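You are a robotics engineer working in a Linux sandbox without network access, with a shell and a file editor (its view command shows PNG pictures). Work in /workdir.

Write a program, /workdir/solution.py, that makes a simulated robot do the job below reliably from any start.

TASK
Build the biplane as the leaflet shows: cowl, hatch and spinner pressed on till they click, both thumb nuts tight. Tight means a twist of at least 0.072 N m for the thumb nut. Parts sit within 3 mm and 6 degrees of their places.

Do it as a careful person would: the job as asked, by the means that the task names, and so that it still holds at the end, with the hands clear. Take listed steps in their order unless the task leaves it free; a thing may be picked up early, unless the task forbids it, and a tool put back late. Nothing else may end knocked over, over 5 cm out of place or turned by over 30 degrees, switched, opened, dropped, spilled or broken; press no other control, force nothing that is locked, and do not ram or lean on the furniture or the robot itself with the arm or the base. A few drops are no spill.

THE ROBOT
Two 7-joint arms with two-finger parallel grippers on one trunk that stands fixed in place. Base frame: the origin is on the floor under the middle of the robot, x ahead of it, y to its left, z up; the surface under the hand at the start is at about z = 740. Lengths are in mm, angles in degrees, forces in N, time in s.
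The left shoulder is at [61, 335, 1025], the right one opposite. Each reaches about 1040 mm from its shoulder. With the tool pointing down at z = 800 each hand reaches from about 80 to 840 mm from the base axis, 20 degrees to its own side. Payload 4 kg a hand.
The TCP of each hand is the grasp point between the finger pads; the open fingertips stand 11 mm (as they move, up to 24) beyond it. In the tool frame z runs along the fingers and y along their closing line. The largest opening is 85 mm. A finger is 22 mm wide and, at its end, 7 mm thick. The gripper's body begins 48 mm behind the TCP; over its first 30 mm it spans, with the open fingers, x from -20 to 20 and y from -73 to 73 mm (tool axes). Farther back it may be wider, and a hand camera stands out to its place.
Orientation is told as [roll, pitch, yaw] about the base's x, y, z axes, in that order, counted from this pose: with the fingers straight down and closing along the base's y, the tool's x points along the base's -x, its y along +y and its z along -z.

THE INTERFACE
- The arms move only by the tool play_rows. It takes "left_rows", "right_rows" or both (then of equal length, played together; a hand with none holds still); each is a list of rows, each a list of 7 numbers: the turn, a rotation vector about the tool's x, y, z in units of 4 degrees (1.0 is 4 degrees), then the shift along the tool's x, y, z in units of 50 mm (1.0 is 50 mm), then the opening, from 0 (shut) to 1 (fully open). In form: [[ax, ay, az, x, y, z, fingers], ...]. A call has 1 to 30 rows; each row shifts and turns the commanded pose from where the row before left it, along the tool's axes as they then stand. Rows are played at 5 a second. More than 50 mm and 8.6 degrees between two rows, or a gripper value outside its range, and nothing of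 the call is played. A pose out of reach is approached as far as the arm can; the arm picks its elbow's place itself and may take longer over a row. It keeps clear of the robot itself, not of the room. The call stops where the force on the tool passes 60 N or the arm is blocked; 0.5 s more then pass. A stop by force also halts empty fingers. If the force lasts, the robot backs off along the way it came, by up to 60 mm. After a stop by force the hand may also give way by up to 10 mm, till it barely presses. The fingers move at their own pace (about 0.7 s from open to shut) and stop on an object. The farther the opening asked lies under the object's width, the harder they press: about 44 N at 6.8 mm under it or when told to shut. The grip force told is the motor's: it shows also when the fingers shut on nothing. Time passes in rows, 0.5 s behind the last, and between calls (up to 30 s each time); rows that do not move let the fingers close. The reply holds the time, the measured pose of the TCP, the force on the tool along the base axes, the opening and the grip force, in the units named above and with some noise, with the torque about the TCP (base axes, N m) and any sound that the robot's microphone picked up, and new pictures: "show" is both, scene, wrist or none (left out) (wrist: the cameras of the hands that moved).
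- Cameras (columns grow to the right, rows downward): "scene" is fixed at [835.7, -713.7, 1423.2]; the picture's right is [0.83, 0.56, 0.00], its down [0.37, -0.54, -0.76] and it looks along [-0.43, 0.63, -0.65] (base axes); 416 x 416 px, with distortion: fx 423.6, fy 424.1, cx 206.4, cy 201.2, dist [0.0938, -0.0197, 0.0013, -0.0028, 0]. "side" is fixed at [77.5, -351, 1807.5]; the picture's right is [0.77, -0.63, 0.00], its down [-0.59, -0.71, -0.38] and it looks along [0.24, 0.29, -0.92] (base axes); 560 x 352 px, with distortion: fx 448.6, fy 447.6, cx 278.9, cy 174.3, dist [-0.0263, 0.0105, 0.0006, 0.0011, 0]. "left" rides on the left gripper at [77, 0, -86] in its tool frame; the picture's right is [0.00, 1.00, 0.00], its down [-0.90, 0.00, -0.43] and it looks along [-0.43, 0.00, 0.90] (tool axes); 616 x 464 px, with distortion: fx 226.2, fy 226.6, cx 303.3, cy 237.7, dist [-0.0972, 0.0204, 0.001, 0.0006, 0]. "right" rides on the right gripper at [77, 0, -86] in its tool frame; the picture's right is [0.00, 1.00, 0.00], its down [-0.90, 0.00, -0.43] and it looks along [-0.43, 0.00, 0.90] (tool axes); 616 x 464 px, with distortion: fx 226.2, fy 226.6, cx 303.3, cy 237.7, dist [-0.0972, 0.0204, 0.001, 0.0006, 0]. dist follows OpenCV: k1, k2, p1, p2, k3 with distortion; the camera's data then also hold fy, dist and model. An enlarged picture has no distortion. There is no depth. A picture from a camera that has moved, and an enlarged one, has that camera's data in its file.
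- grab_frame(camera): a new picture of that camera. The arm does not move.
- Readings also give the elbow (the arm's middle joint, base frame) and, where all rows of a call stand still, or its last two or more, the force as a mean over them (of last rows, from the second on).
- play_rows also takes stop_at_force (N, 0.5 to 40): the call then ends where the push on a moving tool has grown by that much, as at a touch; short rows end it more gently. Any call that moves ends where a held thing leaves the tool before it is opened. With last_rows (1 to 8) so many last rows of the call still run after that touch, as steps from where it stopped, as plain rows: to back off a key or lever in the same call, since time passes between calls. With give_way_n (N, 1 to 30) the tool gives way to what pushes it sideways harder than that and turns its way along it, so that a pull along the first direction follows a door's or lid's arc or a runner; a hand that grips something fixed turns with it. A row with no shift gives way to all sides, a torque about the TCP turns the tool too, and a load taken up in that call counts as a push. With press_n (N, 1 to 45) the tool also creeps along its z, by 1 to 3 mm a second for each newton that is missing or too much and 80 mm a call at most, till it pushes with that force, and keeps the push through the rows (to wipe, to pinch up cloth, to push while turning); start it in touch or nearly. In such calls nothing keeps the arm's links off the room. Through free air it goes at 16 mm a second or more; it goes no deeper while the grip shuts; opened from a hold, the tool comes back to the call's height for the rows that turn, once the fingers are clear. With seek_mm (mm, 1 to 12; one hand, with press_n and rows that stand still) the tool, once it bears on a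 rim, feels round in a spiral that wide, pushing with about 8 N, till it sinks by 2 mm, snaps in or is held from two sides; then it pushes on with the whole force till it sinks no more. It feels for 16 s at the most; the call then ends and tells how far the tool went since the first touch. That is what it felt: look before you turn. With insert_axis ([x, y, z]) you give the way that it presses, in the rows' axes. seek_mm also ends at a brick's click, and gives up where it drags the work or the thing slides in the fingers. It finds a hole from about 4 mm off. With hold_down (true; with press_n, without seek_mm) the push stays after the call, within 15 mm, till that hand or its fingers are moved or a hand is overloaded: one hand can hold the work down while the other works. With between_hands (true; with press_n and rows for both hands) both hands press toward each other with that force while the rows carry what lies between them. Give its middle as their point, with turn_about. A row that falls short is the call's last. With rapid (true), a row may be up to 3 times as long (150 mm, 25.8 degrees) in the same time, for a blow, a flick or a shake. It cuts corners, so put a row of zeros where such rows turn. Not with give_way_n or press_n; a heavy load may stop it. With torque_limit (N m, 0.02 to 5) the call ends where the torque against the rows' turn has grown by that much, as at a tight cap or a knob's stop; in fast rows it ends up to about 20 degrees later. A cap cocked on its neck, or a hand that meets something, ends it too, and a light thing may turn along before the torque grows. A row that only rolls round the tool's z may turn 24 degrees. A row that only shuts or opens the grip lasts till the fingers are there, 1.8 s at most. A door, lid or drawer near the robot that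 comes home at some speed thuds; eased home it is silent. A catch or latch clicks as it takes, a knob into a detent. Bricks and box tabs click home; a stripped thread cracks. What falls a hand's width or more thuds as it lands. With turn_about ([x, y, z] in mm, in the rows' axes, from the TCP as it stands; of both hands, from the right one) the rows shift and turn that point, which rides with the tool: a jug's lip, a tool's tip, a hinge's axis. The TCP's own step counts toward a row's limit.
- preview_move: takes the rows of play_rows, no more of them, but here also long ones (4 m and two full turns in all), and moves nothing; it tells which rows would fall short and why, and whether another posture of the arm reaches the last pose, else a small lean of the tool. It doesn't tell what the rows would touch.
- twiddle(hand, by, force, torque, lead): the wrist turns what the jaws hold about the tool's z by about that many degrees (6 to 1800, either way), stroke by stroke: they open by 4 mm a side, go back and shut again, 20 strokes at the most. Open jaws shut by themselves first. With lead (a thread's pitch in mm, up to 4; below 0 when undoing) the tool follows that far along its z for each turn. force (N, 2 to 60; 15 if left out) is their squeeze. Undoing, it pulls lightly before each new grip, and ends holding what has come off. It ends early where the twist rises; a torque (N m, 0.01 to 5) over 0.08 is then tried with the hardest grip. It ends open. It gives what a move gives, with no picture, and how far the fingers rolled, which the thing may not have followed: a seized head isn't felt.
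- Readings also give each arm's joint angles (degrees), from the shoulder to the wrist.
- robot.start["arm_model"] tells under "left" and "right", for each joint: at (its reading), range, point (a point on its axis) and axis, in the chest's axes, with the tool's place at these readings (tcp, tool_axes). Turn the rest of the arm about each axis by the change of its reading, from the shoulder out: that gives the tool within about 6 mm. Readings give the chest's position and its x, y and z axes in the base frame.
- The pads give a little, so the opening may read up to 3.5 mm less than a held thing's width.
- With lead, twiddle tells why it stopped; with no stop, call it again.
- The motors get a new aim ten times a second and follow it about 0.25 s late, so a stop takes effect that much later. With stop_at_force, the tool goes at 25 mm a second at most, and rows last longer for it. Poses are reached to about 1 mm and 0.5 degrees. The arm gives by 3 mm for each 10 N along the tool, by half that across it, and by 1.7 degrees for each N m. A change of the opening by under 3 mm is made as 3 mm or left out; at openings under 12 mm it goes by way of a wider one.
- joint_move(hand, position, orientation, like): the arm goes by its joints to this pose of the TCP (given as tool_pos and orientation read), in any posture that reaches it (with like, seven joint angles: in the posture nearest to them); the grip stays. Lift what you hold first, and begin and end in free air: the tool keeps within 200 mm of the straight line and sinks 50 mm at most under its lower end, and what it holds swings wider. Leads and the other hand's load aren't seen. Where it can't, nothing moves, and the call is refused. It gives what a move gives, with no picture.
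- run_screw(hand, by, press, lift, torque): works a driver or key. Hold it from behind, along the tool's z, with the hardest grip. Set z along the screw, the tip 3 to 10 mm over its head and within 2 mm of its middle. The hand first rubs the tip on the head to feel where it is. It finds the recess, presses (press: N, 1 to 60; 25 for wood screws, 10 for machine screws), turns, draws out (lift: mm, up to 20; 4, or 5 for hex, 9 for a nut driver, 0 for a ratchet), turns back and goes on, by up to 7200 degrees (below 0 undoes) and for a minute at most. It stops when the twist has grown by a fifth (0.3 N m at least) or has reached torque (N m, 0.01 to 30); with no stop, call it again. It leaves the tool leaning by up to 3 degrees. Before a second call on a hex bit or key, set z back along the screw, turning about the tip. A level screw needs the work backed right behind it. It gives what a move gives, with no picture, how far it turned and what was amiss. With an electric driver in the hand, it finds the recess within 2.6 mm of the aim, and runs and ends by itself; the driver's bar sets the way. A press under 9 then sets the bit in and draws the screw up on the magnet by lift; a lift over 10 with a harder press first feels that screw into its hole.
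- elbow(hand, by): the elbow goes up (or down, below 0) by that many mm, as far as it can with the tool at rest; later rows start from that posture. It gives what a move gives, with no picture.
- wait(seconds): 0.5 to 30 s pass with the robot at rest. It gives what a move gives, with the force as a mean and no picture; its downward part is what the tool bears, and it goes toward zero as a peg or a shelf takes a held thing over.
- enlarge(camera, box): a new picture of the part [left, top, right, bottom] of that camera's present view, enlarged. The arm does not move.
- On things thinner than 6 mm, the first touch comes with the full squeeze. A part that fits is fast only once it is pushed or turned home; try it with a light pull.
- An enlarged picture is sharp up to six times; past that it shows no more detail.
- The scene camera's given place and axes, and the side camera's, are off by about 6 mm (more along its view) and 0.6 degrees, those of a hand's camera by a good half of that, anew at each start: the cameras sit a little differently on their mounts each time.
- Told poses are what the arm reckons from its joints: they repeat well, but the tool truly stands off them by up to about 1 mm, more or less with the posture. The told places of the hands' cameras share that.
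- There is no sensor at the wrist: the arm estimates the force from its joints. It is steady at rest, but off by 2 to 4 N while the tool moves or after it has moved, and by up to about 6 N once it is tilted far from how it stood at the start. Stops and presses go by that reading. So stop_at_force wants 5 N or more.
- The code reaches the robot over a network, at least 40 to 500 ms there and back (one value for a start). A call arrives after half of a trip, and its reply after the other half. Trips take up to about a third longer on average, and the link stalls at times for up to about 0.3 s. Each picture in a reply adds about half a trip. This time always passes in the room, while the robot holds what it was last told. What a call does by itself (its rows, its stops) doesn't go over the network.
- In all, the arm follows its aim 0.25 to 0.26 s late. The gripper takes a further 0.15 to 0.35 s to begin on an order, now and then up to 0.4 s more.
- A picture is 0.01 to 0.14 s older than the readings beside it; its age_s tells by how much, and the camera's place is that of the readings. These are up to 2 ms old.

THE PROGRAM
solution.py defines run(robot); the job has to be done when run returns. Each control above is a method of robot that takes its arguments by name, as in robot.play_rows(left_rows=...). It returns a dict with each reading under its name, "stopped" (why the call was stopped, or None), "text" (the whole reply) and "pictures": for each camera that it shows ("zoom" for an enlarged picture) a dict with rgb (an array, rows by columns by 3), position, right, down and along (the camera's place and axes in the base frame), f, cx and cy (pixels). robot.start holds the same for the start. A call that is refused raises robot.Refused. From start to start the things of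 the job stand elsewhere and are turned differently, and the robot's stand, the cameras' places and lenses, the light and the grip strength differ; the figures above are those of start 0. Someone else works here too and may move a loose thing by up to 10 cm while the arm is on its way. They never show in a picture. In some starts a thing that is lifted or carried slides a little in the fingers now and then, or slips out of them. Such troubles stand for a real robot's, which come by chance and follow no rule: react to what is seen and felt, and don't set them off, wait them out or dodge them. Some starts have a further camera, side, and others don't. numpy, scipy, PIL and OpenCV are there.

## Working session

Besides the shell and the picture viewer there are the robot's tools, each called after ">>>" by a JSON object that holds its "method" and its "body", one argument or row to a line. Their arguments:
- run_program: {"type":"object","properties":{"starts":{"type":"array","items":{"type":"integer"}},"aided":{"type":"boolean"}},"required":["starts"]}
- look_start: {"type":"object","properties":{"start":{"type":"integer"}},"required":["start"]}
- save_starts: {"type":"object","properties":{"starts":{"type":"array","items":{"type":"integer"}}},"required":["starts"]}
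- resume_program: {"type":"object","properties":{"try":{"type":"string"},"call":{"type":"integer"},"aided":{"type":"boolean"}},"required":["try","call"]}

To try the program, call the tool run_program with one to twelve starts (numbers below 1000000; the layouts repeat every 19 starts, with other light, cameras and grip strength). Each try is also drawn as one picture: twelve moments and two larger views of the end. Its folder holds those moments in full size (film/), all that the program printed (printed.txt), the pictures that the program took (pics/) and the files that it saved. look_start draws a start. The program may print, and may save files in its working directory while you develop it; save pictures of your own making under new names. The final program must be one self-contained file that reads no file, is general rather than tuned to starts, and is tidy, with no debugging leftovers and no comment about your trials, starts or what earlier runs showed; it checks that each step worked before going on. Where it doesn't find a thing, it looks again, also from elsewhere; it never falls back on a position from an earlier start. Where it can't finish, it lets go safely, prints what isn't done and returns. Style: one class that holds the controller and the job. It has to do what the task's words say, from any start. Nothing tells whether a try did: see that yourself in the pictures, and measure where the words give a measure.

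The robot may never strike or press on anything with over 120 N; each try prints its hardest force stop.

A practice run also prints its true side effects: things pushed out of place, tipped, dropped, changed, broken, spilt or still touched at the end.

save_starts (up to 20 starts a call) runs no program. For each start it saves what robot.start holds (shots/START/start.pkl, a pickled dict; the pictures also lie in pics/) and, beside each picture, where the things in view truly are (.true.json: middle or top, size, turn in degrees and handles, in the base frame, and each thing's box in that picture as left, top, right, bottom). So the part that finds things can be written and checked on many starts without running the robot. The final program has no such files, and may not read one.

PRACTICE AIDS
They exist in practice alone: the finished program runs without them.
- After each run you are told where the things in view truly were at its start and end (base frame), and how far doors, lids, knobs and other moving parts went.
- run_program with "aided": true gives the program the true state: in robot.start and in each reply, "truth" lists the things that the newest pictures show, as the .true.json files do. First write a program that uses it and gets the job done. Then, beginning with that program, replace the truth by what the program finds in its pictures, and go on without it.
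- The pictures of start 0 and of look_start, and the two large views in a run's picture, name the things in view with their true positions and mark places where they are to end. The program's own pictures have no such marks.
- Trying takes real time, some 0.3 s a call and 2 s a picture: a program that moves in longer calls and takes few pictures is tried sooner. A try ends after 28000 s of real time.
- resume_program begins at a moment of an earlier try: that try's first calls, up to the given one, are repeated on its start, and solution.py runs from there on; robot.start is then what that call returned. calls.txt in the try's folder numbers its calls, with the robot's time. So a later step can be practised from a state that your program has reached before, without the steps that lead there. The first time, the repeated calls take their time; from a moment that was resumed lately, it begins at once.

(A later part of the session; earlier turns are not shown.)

```bash
cd /workdir; wc -l src/*.py; cat mk.sh; cat src/a_geom.py
```

```text
   622 src/a_geom.py
   184 src/b_motion.py
   275 src/c_vision.py
   212 src/d_search.py
   583 src/e_handle.py
   208 src/f_job.py
  2084 total
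#!/bin/bash
cd /workdir; if [ -z "$1" ]; then cat src/*.py > solution.py; else cat src/*.py dev/debug.py $1 > solution.py; fi; python3 -m py_compile solution.py
"""Builds the biplane kit as its leaflet shows.

Every part is found by fitting a model of its edges to the hand cameras' pictures: before it is
gripped, again in the fingers, and once more after it has been let go on the plane.

Poses are 4 x 4 matrices, lengths are in mm and angles in degrees.  The board's frame has its origin
on the mat under the middle of the two wing studs, x towards the plane's tail and z up.  A part's own
frame has the board's axes when the part sits on the plane.
"""
from collections import namedtuple
from functools import lru_cache
from itertools import islice, product

import cv2
import numpy as np
from scipy.linalg import null_space
from scipy.ndimage import gaussian_filter1d
from scipy.optimize import least_squares
from scipy.spatial import ConvexHull, Delaunay
from scipy.spatial.transform import Rotation

inv = np.linalg.inv
norm = np.linalg.norm


# ---------------------------------------------------------------------------------------- poses

def frame(x=0.0, y=0.0, z=0.0, yaw=0.0, pitch=0.0, roll=0.0):
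    pose = np.eye(4)
    pose[:3, :3] = Rotation.from_euler("xyz", [roll, pitch, yaw], degrees=True).as_matrix()
    pose[:3, 3] = x, y, z
    return pose


def from_step(step):
    """The pose of a shift and a rotation vector, six numbers."""
    pose = np.eye(4)
    pose[:3, :3] = Rotation.from_rotvec(step[3:], degrees=True).as_matrix()
    pose[:3, 3] = step[:3]
    return pose


def to_step(pose):
    return np.r_[pose[:3, 3], Rotation.from_matrix(pose[:3, :3]).as_rotvec(degrees=True)]


def apply(pose, points):
    return np.asarray(points, float) @ pose[:3, :3].T + pose[:3, 3]


def shifted(pose, shift):
    """The pose moved along the axes of the frame that it is given in."""
    return frame(*shift) @ pose


def raised(pose, height):
    return shifted(pose, (0, 0, height))


def wrap(angle):
    return (angle + 180) % 360 - 180


def heading(pose):
    """The turn of a pose about the vertical, with its lean taken out."""
    return np.degrees(np.arctan2(pose[1, 0] - pose[0, 1], pose[0, 0] + pose[1, 1]))


def levelled(pose):
    return frame(*pose[:3, 3], heading(pose))


def angle_between(a, b):
    return np.degrees(np.arccos(np.clip(np.dot(a, b), -1, 1)))


DOWN = frame(pitch=180)     # the tool with its fingers straight down, closing along y


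# --------------------------------------------------------------------------------------- shapes

# edges: sharp edges and printed lines; rounds: point clouds of curved bodies, seen by their
# outlines; bodies, solids: the corners and the face planes of convex bodies, which hide things and are
# in the hand's way; tints: its colours, before a "|" those that it is looked for by.
Shape = namedtuple("Shape", "edges rounds solids corners bodies tints")

# The logarithms of red and of blue over green, less those of the mat.
TINTS = {"mat": (0, 0), "table": (0.08, 0.32), "grey": (0.2, 0.13), "wood": (0.32, -0.12), "gold": (0.33, -0.55),
         "yellow": (0.42, -1.15), "red": (1.05, -0.1), "green": (-0.22, -0.28), "blue": (-0.1, 0.58)}


def shape(edges=(), rounds=(), bodies=(), tints=" ".join(TINTS)):
    solids = [np.unique(ConvexHull(body).equations.round(4), axis=0) for body in bodies]
    edges = np.concatenate(edges) if len(edges) else np.zeros((0, 2, 3))
    return Shape(edges, list(rounds), solids, np.concatenate(bodies), bodies, tints)


def line(points, closed=False):
    points = np.array(points, float)
    segments = np.stack([points, np.roll(points, -1, axis=0)], axis=1)
    return segments if closed else segments[:-1]


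def rect(x0, x1, y0, y1, z):
    return line([(x0, y0, z), (x1, y0, z), (x1, y1, z), (x0, y1, z)], True)


def box(x0, x1, y0, y1, z0, z1):
    return np.array(list(product((x0, x1), (y0, y1), (z0, z1))), float)


def ring(centre, radius, axis=2, count=24):
    angles = (np.arange(count) + 0.5) * 2 * np.pi / count
    points = np.zeros((count, 3))
    points[:, [i for i in range(3) if i != axis]] = np.c_[np.cos(angles), np.sin(angles)]
    return points * radius * (1 + 3.3 / count ** 2) + centre


def circle(centre, radius, axis=2, count=24):
    return line(ring(centre, radius, axis, count), True)


def turned(profile, axis, centre=(0, 0, 0), count=24):
    """A round body from (place along the axis, radius) pairs."""
    return np.concatenate([ring(centre + np.eye(3)[axis] * at, r, axis, count) for at, r in profile])


def prism(outline, axis, low, high):
    """The corners of an outline drawn out along an axis."""
    return np.concatenate([np.insert(np.array(outline, float), axis, at, axis=1) for at in (low, high)])


def prism_edges(outline, axis, low, high):
    near, far = np.split(prism(outline, axis, low, high), 2)
    return np.concatenate([line(near, True), line(far, True), np.stack([near, far], axis=1)])


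def mirrored(points):
    """The points and their mirror images in y."""
    return np.concatenate([points, np.array(points) * (1, -1, 1)])


def both_sides(bodies):
    return bodies + [body * (1, -1, 1) for body in bodies]


def fingertip(width):
    """How far the fingertips stand beyond the TCP at this opening."""
    return 24.3 + 57.15 * (np.sqrt(1 - (width / 114.3 - 0.09) ** 2) - 0.996)


def hand_boxes(width):
    """The gripper at this opening, with its camera and wrist, in the tool's frame."""
    half, tip = width / 2, fingertip(width)
    finger = [(-11, 11, half, half + 7.5, tip - 37.5, tip),
              (-11.5, 11.5, half + 4, half + 13.5, tip - 40, tip - 5),
              (-15, 15, max(half - 4, 0), half + 31, -50, tip - 38),
              (-20, 20, 0, max(half + 32, 62), -95, -48)]
    other = [(x0, x1, -y1, -y0, z0, z1) for x0, x1, y0, y1, z0, z1 in finger]
    return finger + other + [(-56, 40, -40, 40, -170, -80), (64, 101, -24, 24, -120, -79),
                             (-48, 84, -48, 48, -260, -120)]


@lru_cache
def hand_shape(width, count=8):
    """The gripper's shape; with a count of None also that of its camera and wrist."""
    return shape(bodies=[box(*limits) for limits in hand_boxes(width)[:count]])


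@lru_cache
def hand_points(width):
    """Points on the hand's surface, closest together on the fingers."""
    clouds = []
    for limits in hand_boxes(width):
        spacing = 3 if limits[5] > -10 else 8
        axes = [np.linspace(a, b, int((b - a) / spacing) + 2) for a, b in np.reshape(limits, (3, 2))]
        grid = np.stack(np.meshgrid(*axes), axis=-1).reshape(-1, 3)
        clouds.append(grid[((grid == limits[::2]) | (grid == limits[1::2])).any(axis=1)])
    return np.concatenate(clouds)


def hands_apart(one, other, margin=2.5):
    """Whether two hands with these grips on one part can both open."""
    points = apply(one.tool, hand_points(round(one.width) + 10))
    return all(clearance(points, [(hand_shape(round(other.width) + gap, None), other.tool)], 3) >= margin
               for gap in (0, 16))


def surface_points(body):
    """A shape's corners and points along its edges."""
    shares = np.linspace(0, 1, 12)[:, None, None]
    return np.r_[body.corners, (body.edges[:, 0] * shares + body.edges[:, 1] * (1 - shares)).reshape(-1, 3)]


def centroid(body):
    cells = np.concatenate([cloud[Delaunay(cloud).simplices] for cloud in body.bodies])
    return np.average(cells.mean(axis=1), axis=0, weights=np.abs(np.linalg.det(cells[:, 1:] - cells[:, :1])))


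def hidden(points, eye, things):
    """Which of the points cannot be seen from the eye for the (shape, pose) things."""
    result = np.zeros(len(points), bool)
    for body, pose in things:
        back = inv(pose)
        local = apply(back, points)
        rays = apply(back, eye) - local
        for planes in body.solids:
            outside = local @ planes[:, :3].T + planes[:, 3] + 0.25
            slope = rays @ planes[:, :3].T
            slope[np.abs(slope) < 1e-9] = 1e-9
            crossing = -outside / slope
            enter = np.where(slope < 0, crossing, 0).max(axis=1)
            leave = np.where(slope > 0, crossing, 1).min(axis=1)
            result |= np.maximum(enter, 0) < np.minimum(leave, 1)
    return result


def clearance(points, things, enough=25.0):
    """The least distance from the points to the (shape, pose) things; below 0 inside one."""
    least = enough
    for body, pose in things:
        local = apply(inv(pose), points)
        near = (local > body.corners.min(axis=0) - enough) & (local < body.corners.max(axis=0) + enough)
        local = local[near.all(axis=1)]
        for planes in body.solids if len(local) else ():
            least = min(least, (local @ planes[:, :3].T + planes[:, 3]).max(axis=1).min())
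    return least


# -------------------------------------------------------------------------------------- the kit

def fuselage_shape():
    deck = [(-58, 0), (-58, 15.5), (-62.7, 15.5), (-62.7, 11.8), (-65.9, 11.8), (-65.9, 18.9),
            (95.7, 18.9), (143.2, 12), (182.1, 12), (182.1, 0)]
    side = [line([(x, y, 60) for x, y in deck]),
            line([(-65.9, 18.9, 60), (-65.9, 18.9, 22), (95.7, 18.9, 22)]),
            line([(-16.9, 19, 25.5), (19.9, 19, 25.5), (19.9, 19, 32.4), (-16.9, 19, 32.4)], True)]
    top = [rect(-53.5, -24.5, -15.5, 15.5, 63), rect(-51.5, -26.5, -10.5, 10.5, 63),
           rect(40.5, 87.5, -15.5, 15.5, 63), rect(43.5, 84.5, -9.5, 9.5, 63),
           rect(-14, 14, -33, 33, 111.8), rect(154.6, 177.6, -2.5, 2.5, 60)]
    pillars = [np.r_[box(x - 2, x + 2, 12, 16, 60, 61), box(at - 2, at + 2, 24, 28, 108, 109)]
               for x, at in ((-15, -9), (24, 9))]
    bodies = [box(-65.9, 95.7, -18.9, 18.9, 22, 60), box(-14, 14, -33, 33, 108.7, 111.8),
              np.r_[box(95, 95.7, -18.9, 18.9, 22, 60), box(143, 143.2, -12, 12, 44, 60)],
              box(143, 182.1, -12, 12, 44, 60), box(-53.5, -24.5, -15.5, 15.5, 60, 63),
              box(40.5, 87.5, -15.5, 15.5, 60, 63), box(152, 182, -8, 8, 0, 44)]
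    bodies += both_sides(pillars + [box(-2.5, 2.5, 21.5, 26.5, 111, 128), box(146, 150, 6, 10, 60, 68),
                                    box(-73, -27, 39, 61, 0, 8), box(-68, -32, 44, 56, 0, 36),
                                    np.r_[box(-62, -36, 0, 19, 20, 26), box(-52, -48, 44, 45, 16, 20)]])
    return shape([mirrored(np.concatenate(side))] + top, bodies=bodies, tints="red wood grey")


def stands_shape():
    bodies = [box(-33, -14.5, 218, 252, 0, 6), box(-47, -33, 228, 242, 0, 5),
              box(-14.5, -4, 330, 340, 0, 36), box(-30, -14.5, 333, 337, 28, 32),
              box(-52, -41, -345, -335, 0, 36), box(-60, -52, -342, -338, 28, 32), box(143, 181, 170, 187, 0, 11)]
    bodies += both_sides([box(82, 112, 127, 143, 0, 8)])
    bodies += [box(x0, x1, y - 6, y + 6, 0, 12) for x0, x1, y in (
        (55, 111, 268), (55, 111, 342), (132, 196, 258), (132, 196, 344), (52, 116, -258),
        (52, 116, -344), (132, 196, -160), (132, 196, -320))]
    return shape(bodies=bodies, tints="wood gold grey")


def block_shape(length, width, height, tints):
    def outline(inset, z):
        return rect(inset - length / 2, length / 2 - inset, inset - width / 2, width / 2 - inset, z)

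    foot, waist, top = outline(2, 0), outline(0, 2), outline(0.2, height - 0.25)
    uprights = np.stack([outline(0.15, 2)[:, 0], top[:, 0]], axis=1)
    return shape([foot, waist, top, uprights], [], [np.r_[foot[:, 0], waist[:, 0], top[:, 0]]], tints)


def cover_shape(length, marks, tints, dome=()):
    half = [(19, 0), (19, 10.4), (17, 14.6), (13, 18)]
    outline = half + [(-y, z) for y, z in half[::-1]]
    ends = -length / 2, length / 2
    edges = prism_edges(outline, 0, *ends)
    edges = edges[~(edges[:, :, 2] == 10.4).all(axis=1)]
    return shape([edges, *marks], [], [prism(outline, 0, *ends), *dome], tints)


def hatch_shape():
    foot = ring((0, 0, 18), np.array([23.1, 11, 0]))
    dome = np.r_[foot, ring((0, 0, 24), np.array([16, 7.5, 0]), count=12), [(0, 0, 27)]]
    return cover_shape(54, [line(foot, True)], "red | grey blue table", [dome])


def cowl_shape():
    return cover_shape(36, [rect(x - 0.8, x + 0.8, -8, 8, 18) for x in (-9, -3, 3, 9)], "grey wood mat")


def motor_shape():
    plate = [(-15, -16), (15, -16), (15, 16), (-15, 16)]
    can = turned([(-9, 11), (-24, 11), (-26, 10)], 0)
    collar = turned([(-26, 5), (-29, 5)], 0)
    shaft = turned([(-29, 2), (-41, 2), (-42, 1.1)], 0, count=12)
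    return shape([prism_edges(plate, 0, -4, 0), circle((-26, 0, 0), 10, 0)], [can, collar, shaft],
                 [prism(plate, 0, -4, 0), can, collar, shaft, turned([(-4, 9), (-9, 9)], 0)], "gold wood | yellow grey")


def propeller_shape():
    hub = turned([(0, 6.75), (-8, 6.75)], 0)
    chords = np.array([(3.7, 8, 3.1), (3.6, 15, 5.4), (2.3, 23, 6.5), (1.4, 31, 5.1), (0.8, 37, 3.4), (0.5, 40, 1.7)])
    blades = [np.r_[chords, chords[::-1] * (-1, 1, -1)] * (1, end, end) - (4, 0, 0) for end in (1, -1)]
    return shape([line(blade) for blade in blades], [hub],
                 [hub, *(np.r_[blade, blade + (0.3, 0, 0)] for blade in blades)], "grey wood")


def spinner_shape():
    cone = turned([(0, 8), (-7.5, 8), (-11.5, 7), (-15, 5), (-17.3, 2.6), (-18.3, 0.6)], 0)
    return shape([], [cone], [cone], "yellow")


def tailplane_shape():
    half = [(-6, 14), (3.2, 49.2), (5.5, 53.2), (12, 57.6), (18, 58), (27.7, 57.7), (33.4, 52.8),
            (36, 48.4)]
    outline = half + [(x, -y) for x, y in half[::-1]]
    marks = [circle((0, 8, 5), 2.5, count=12), line([(5, 36, 5), (34, 36, 5)]),
             line([(5, 46, 5), (34, 46, 5)])]
    faces = [line(corners, True) for corners in np.split(prism(outline, 2, 0, 5), 2)]
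    return shape(faces + [mirrored(np.concatenate(marks)), rect(6.6, 29.4, -2.3, 2.3, 5)],
                 [], [prism(outline, 2, 0, 5)], "yellow red | grey")


def fin_shape():
    blade = [(-15.6, 0), (-17.8, 1.2), (-18.5, 3.1), (0.8, 43.1), (8, 47.8), (17, 47.8), (24.2, 37.7),
             (25.1, 14.2), (22.4, 1.8), (20.2, 0)]
    tab = [(11, 0), (11, -9.5), (9.5, -11), (-9.5, -11), (-11, -9.5), (-11, 0)]
    return shape([prism_edges(blade + tab, 1, -2, 2)], [], [prism(blade, 1, -2, 2), prism(tab, 1, -2, 2)],
                 "red | wood grey")


AEROFOIL = [(-24, 3.4), (-22.5, 5.1), (-19, 7), (-13, 8), (8, 8), (21, 5.9), (34.1, 2.4)]


def wing_body(root, tip):
    section = np.array(AEROFOIL + [(34, 0), (-22, 0)])
    stations = [(root, 1), (tip - 17, 1), (tip - 9, 0.93), (tip - 3, 0.7), (tip, 0.3)]
    return np.concatenate([np.insert((section - (3, 3)) * size + (3, 3), 1, y, axis=1)
                           for y, size in stations])


def wing_ribs(places):
    return [line([(x, y, z) for x, z in AEROFOIL]) for y in places]


def lower_wing_shape(side):
    flip = np.array([1, side, 1])
    body = prism(AEROFOIL + [(34, 0), (-22, 0)], 1, 0, 114)
    tongue = np.r_[box(-16.5, 19.5, -14.5, 0, 1, 7), box(-15, 18, -16.3, 0, 2.5, 5.5)]
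    edges = wing_ribs((0, 99.8, 113.8)) + [
        rect(-10.2, 10.2, 86.7, 90.9, 8), line([(-16.5, 0, 7), (-16.5, -14.5, 7)]),
        line([(19.5, 0, 7), (19.5, -14.5, 7)]), line([(34.1, 0, 2.4), (34.1, 112, 2.4)]),
        line([(-24, 0, 3.4), (-24, 112, 3.4)])]
    return shape([edge * flip for edge in edges], [],
                 [body * flip, wing_body(0, 131) * flip, tongue * flip], "yellow red wood | grey")


def upper_wing_shape():
    half = wing_ribs((134.2, 148.2)) + [
        rect(-10.8, 10.8, 104.8, 111.4, 8), circle((0, 24, 8), 2.65, count=12),
        line([(34.1, 0, 2.4), (34.1, 146, 2.4)]), line([(-24, 0, 3.4), (-24, 146, 3.4)])]
    return shape([mirrored(np.concatenate(half))], [], [mirrored(wing_body(0, 165))], "yellow red | grey")


def strut_shape():
    foot, head = [(14, 3), (9, 17)], [(9, 64), (14, 78)]
    lower_tab, upper_tab = [(8.5, -7), (10, -4.8), (10, 0)], [(10, 78), (10, 83.5)]
    flange = [(-12, -6), (12, -6), (12, 6), (-12, 6)]
    edges = [line([(end * x, y, z) for x, z in half])
             for half in (foot + head + upper_tab, lower_tab) for end in (1, -1) for y in (-2, 2)]
    edges += [prism_edges(flange, 2, 0, 3), rect(-8.5, 8.5, -0.75, 0.75, 86), rect(-8.5, 8.5, -0.75, 0.75, -7)]
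    edges += [line([(x, -2, 78), (x, 2, 78)]) for x in (-14, 14)]
    flares = [prism([(end * x, z) for x, z in half for end in (1, -1)], 1, -2, 2) for half in (foot, head)]
    return shape(edges, [], [prism(flange, 2, 0, 3), box(-9, 9, -2, 2, -7, 86), *flares], "wood | grey")


def nut_shape():
    knob, boss = turned([(4, 8.7), (13, 8.7)], 2), turned([(0, 7), (4, 7)], 2)
    rims = [circle((0, 0, z), radius) for z, radius in ((0, 3.4), (0, 7), (4, 7), (4, 8.5), (13, 8.5), (13, 2.6))]
    return shape(rims, [knob], [knob, boss], "grey wood")


FUSELAGE = fuselage_shape()
STANDS = stands_shape()
TABLE_Z = -12
MAT_HEIGHT = 740.0 - TABLE_Z
# A little under the mat and the table, which the fingertips may brush.
GROUND = shape(bodies=[box(-151, 205, -410, 410, -40, -1.5), box(-900, 900, -900, 900, -60, TABLE_Z - 1.5)])
EASEL = shape(bodies=[prism([(222, TABLE_Z), (375, 275), (520, TABLE_Z)], 1, -240, 260)])


def beyond_mat(points):
    """How far points in the board's frame lie outside the mat; below 0 on it."""
    return np.maximum(np.abs(points[..., 0] - 27) - 178, np.abs(points[..., 1]) - 410)


# A pair of opposite faces for the pads.  pose: their middle, with y along the closing line; width: how
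# far apart they are; face: half their size in x and z; reach: how far past it the fingertips may go;
# offset: where in x the pads had best have their middle.
Hold = namedtuple("Hold", "pose width face reach offset", defaults=(0,))
# tool: the tool's pose in the part's frame; cost: what speaks against this grip.
Grip = namedtuple("Grip", "tool width cost")


def grips_on(hold):
    """The grips on a hold from every side, with the fingers slid along it and drawn back."""
    spots = np.array(list(product(np.linspace(-1, 1, 15), (0,), np.linspace(-1, 1, 15))))
    spots *= hold.face[0], 0, hold.face[1]
    for flip, lean, slide, back in product((0, 180), range(0, 360, 15), (0, -5, 5, -10, 10), range(0, 16, 2)):
        tips = frame(hold.offset, yaw=flip, pitch=lean) @ frame(slide, 0, back - hold.reach)
        x, _, z = apply(inv(tips), spots).T
        under = (np.abs(x) <= 11) & (z >= 0) & (z <= 37)
        if under.mean() >= min(0.45, 10 / hold.face[0] / hold.face[1]) and z[under].max() >= 3.5:
            yield Grip(hold.pose @ tips @ DOWN @ frame(z=-fingertip(hold.width)), hold.width, 1.2 * abs(slide) + back)


# stand: where the kit presents the part (None: it lies loose); seat: its place on the plane; onto: the
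# thing that takes it; way, depth: the direction in which it goes in, and how far; holds: the first is
# the best to mount it by; alike: the turns after which it is the same; aside: the step from before its
# seat to where it does not hide that; short: how far short of its seat a light push may leave it;
# beyond: how far past its seat that push aims (below 0 where the plane tips before a touch is felt);
# click: the most force to click it on, in N.
Part = namedtuple("Part", "shape stand seat onto way depth holds alike aside short beyond click",
                  defaults=((0, 0, 0), 2.2, 4, 0))
DOWNWARD, AFT = (0, 0, -1), (1, 0, 0)
PITCH, THREAD = 0.8, 4.6    # of the studs, and how far a nut is screwed down them
ONE_WAY, TWO_WAYS, TWO_SIDES = [np.eye(4)], [np.eye(4), frame(yaw=180)], [np.eye(4), frame(roll=180)]


def block(length, width, height, tints, seat):
    holds = [Hold(frame(z=height / 2), width, (length / 2, height / 2), height / 2 - 3),
             Hold(frame(z=height / 2, yaw=90), length, (width / 2, height / 2), height / 2 - 3),
             Hold(frame(z=height / 2, roll=90), height, (length / 2, width / 2), width / 2 - 3)]
    return Part(block_shape(length, width, height, tints), None, seat, "fuselage", DOWNWARD, 63 - seat[2, 3],
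                holds, TWO_WAYS)


def cover(body, length, seat):
    holds = [Hold(frame(z=5.5), 38, (length / 2, 5), 3), Hold(frame(z=8, yaw=90), length, (17, 8), 5)]
    return Part(body, None, seat, "fuselage", DOWNWARD, 14, holds, TWO_WAYS, short=2.9, click=24)


def chord_holds(middle, yaw, chord, face, reach, apart):
    """The holds across a wing: at its middle, and so far to either side that two hands have room."""
    return [Hold(frame(*middle, yaw) @ frame(aside), chord, face, reach) for aside in (0, -apart, apart)]


def lower_wing(side, stand):
    return Part(lower_wing_shape(side), stand, frame(0, 19 * side, 25.7), "fuselage", (0, -side, 0), 16.5,
                chord_holds((5, 68 * side, 2), -90 * side, 58, (20, 2), 6.2, 32), ONE_WAY, (-45, 10 * side, 45),
                short=1.8, beyond=9)


def strut(side):
    return Part(strut_shape(), frame(97, 135 * side, 8), frame(0, 108 * side, 33),
                "left wing" if side > 0 else "right wing", DOWNWARD, 7,
                [Hold(frame(z=55), 4, (9, 20), 13), Hold(frame(z=34, yaw=90), 18, (2, 17), 6)], TWO_WAYS,
                (40, 0, 15), beyond=-1)


def thumb_nut(side):
    return Part(nut_shape(), None, frame(0, 24 * side, 120), "upper wing", DOWNWARD, 8.5,
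                [Hold(frame(z=8), 17.5, (1, 5), 4)], [frame(yaw=yaw) for yaw in range(0, 360, 30)], (30, 0, 0),
                short=THREAD + 2.2, beyond=0)


PARTS = {       # in the leaflet's order
    "battery": block(40, 18, 24, "blue table | grey", frame(64, 0, 49)),
    "receiver": block(24, 20, 20, "green mat | grey", frame(-39, 0, 53)),
    "hatch": cover(hatch_shape(), 54, frame(64, 0, 60)),
    "cowl": cover(cowl_shape(), 36, frame(-39, 0, 60)),
    "motor": Part(motor_shape(), frame(-20.8, 235, 16), frame(-58.3, 0, 44), "fuselage", DOWNWARD, 32,
                  [Hold(frame(-16.5, roll=roll), 22, (7.5, 1), 6, -4.5) for roll in (0, 90)], TWO_SIDES, (32, 0, 20)),
    "propeller": Part(propeller_shape(), frame(-14.8, 335, 30), frame(-87.3, 0, 44), "motor", AFT, 13,
                      [Hold(frame(-4), 80, (1, 2), 7)], TWO_SIDES, short=3),
    "spinner": Part(spinner_shape(), frame(-52.2, -340, 30, pitch=-3.5), frame(-95.3, 0, 44), "motor", AFT, 5,
                    [Hold(frame(-3.75), 16, (3.75, 1), 6, -8.75)], [frame(roll=roll) for roll in range(0, 360, 30)],
                    short=3, click=19),
    "tailplane": Part(tailplane_shape(), frame(70.5, 305, 12), frame(148, 0, 60), "fuselage", DOWNWARD, 8,
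                      chord_holds((15, 0, 2.5), 90, 42, (11, 2.5), 1.5, 25), ONE_WAY, (42, 0, 0)),
    "fin": Part(fin_shape(), frame(163.2, 178.6, 11), frame(166.3, 0, 66), "tailplane", DOWNWARD, 12,
                [Hold(frame(5, 0, 25), 4, (12, 15), 7), Hold(frame(z=-5, yaw=90, pitch=90), 22, (4.5, 2), 2, 7.5)],
                ONE_WAY),
    "left wing": lower_wing(1, frame(158.7, 239.3, 12)),
    "right wing": lower_wing(-1, frame(79, -239.2, 12)),
    "left strut": strut(1),
    "right strut": strut(-1),
    "upper wing": Part(upper_wing_shape(), frame(159, -240, 12), frame(0, 0, 112), "fuselage", DOWNWARD, 16.5,
                       chord_holds((5, 0, 2), 90, 58, (20, 2), 6.2, 45), ONE_WAY, (-62, 35, 0)),
    "left nut": thumb_nut(1),
    "right nut": thumb_nut(-1),
}


def is_nut(name):
    return name.endswith("nut")


def is_flat(name):
    return name.endswith(("wing", "tailplane", "fin", "strut"))


def has_entered(name, short):
    """Whether a part that is so far short of its seat is well inside it.  Sideways the plane has more play."""
    return short < PARTS[name].depth - (5 if PARTS[name].way == DOWNWARD else 8)


def shape_of(what):
    return PARTS[what].shape if what in PARTS else FUSELAGE


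def middle_of(name):
    corners = PARTS[name].shape.corners
    return (corners.min(axis=0) + corners.max(axis=0)) / 2


def middle_at(name, pose):
    return apply(pose, middle_of(name))


def size_of(name):
    return 2 * norm(PARTS[name].shape.corners - middle_of(name), axis=1).max()


def turn_between(name, a, b):
    """The least angle between two poses of a part."""
    cosine = max(np.trace((a @ turn)[:3, :3].T @ b[:3, :3]) - 1 for turn in PARTS[name].alike) / 2
    return np.degrees(np.arccos(np.clip(cosine, -1, 1)))


@lru_cache
def grips_of(name):
    """All grips on a part in which the fingers are clear of the rest of it."""
    part, grips = PARTS[name], []
    for rank, hold in enumerate(part.holds):
        fingers = hand_points(round(hold.width) + 3)
        fingers = fingers[fingers[:, 2] > fingertip(hold.width) - 37]
        grips += [grip._replace(cost=grip.cost + 25 * (rank > 0)) for grip in grips_on(hold)
                  if clearance(apply(grip.tool, fingers), [(part.shape, np.eye(4))], 1) > 0.5]
    return grips


def ups(name, pose):
    """The vertical in a part's frame, for each of the turns after which it is the same."""
    return np.array([(pose @ turn)[2, :3] for turn in PARTS[name].alike])


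def awkwardness(name, pose):
    """How far a part lies from the right way up, in degrees; more if it lies on a face of its best hold."""
    up = ups(name, pose)
    return np.min(angle_between(up, (0, 0, 1)) + 60 * np.abs(up @ PARTS[name].holds[0].pose[:3, 1]))


@lru_cache
def postures(name):
    """The poses in which a part can rest on the plane z = 0, with its centre of mass over the origin."""
    centre = centroid(PARTS[name].shape)
    corners = PARTS[name].shape.corners - centre
    faces = ConvexHull(corners).equations
    jolts = ring((0, 0, -np.cos(0.3)), np.sin(0.3))
    normals, found = [], []
    for *normal, offset in sorted(faces, key=lambda face: -face[3] - 8 * np.abs(face[:3]).max()):
        pose = frame(z=-offset)
        pose[:3, :3] = Rotation.align_vectors([DOWNWARD], [normal])[0].as_matrix()
        stable = (corners @ pose[:3, :3].T @ jolts.T).max(axis=0).min() > -offset - 0.1
        if stable and all(angle_between(normal, known) > 25 for known in normals):
            normals += [turn[:3, :3] @ normal for turn in PARTS[name].alike]
            found.append(pose @ frame(*-centre))
    return found


def ways_down(name, held, width):
    """The leans of the hand at which it can let go of a part on the plane z = 0, over the origin.  Each
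    is told as a cost, which counts how the part falls and how it comes to lie, and the part's pose."""
    ways = []
    for lean in (0, 15, -15, 30, -30, 45):
        tool = frame(pitch=lean) @ DOWN
        pose = tool @ held
        bottom = apply(pose, PARTS[name].shape.corners)[:, 2].min()
        lowest = min(bottom, apply(tool, hand_shape(round(width), None).corners)[:, 2].min())
        falls = [angle_between(ups(name, pose), posture[2, :3]).min() for posture in postures(name)]
        fall, posture = min(falls), postures(name)[np.argmin(falls)]
        cost = awkwardness(name, posture) + fall / 2 + 4 * max(0, fall - 25) + 3 * (bottom - lowest) + abs(lean) / 10
        ways.append((cost, shifted(pose, (*-middle_at(name, pose)[:2], -lowest))))
    return ways


def settled(name, pose):
    """The pose of a part at rest with the small lean taken out that only the fit has given it, and for
    a round one with its hold level."""
    if len(PARTS[name].alike) > 2:
        spins = (from_step(to_step(PARTS[name].alike[1]) * share) for share in np.linspace(-0.5, 0.5, 31))
        pose = min((pose @ spin for spin in spins), key=lambda each: awkwardness(name, each))
    for posture, turn in product(postures(name), PARTS[name].alike):
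        up = pose[:3, :3] @ (posture @ turn)[2, :3]
        if angle_between(up, (0, 0, 1)) < 4:
            change, middle = np.eye(4), frame(*middle_at(name, pose))
            change[:3, :3] = Rotation.align_vectors([(0, 0, 1)], [up])[0].as_matrix()
            return middle @ change @ inv(middle) @ pose
    return pose


# rgb: the picture; camera: its told pose; lens: fx, fy, cx, cy and distortion; tool, width: its hand
# then; hands: the (shape, pose) of both hands and what they held.
View = namedtuple("View", "hand rgb camera lens tool width hands")
# score: the share of the model's edge points that the pictures show; support: how many more they show
# than not; doubt: how far off it may be sideways.
Fit = namedtuple("Fit", "pose score support doubt", defaults=(0.0, -np.inf, np.inf))
# pose, target: the part's pose before and after; gap: how much wider than it the fingers come down.
Plan = namedtuple("Plan", "grip pose target gap")
# pose: the part's pose in the tool's frame; width: the opening at which the fingers stopped on it.
Load = namedtuple("Load", "name pose width")

HANDS = {"left": 1, "right": -1}
FULL_OPENING = 85.0
GOOD_FIT = 0.58
TOUCH = 6           # N
TIGHT = 0.14        # N m: twice what is asked, as the wrist feels it only roughly
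USUAL_POSTURE = [0, 25, 0, 90, 0, 70, 0]
```

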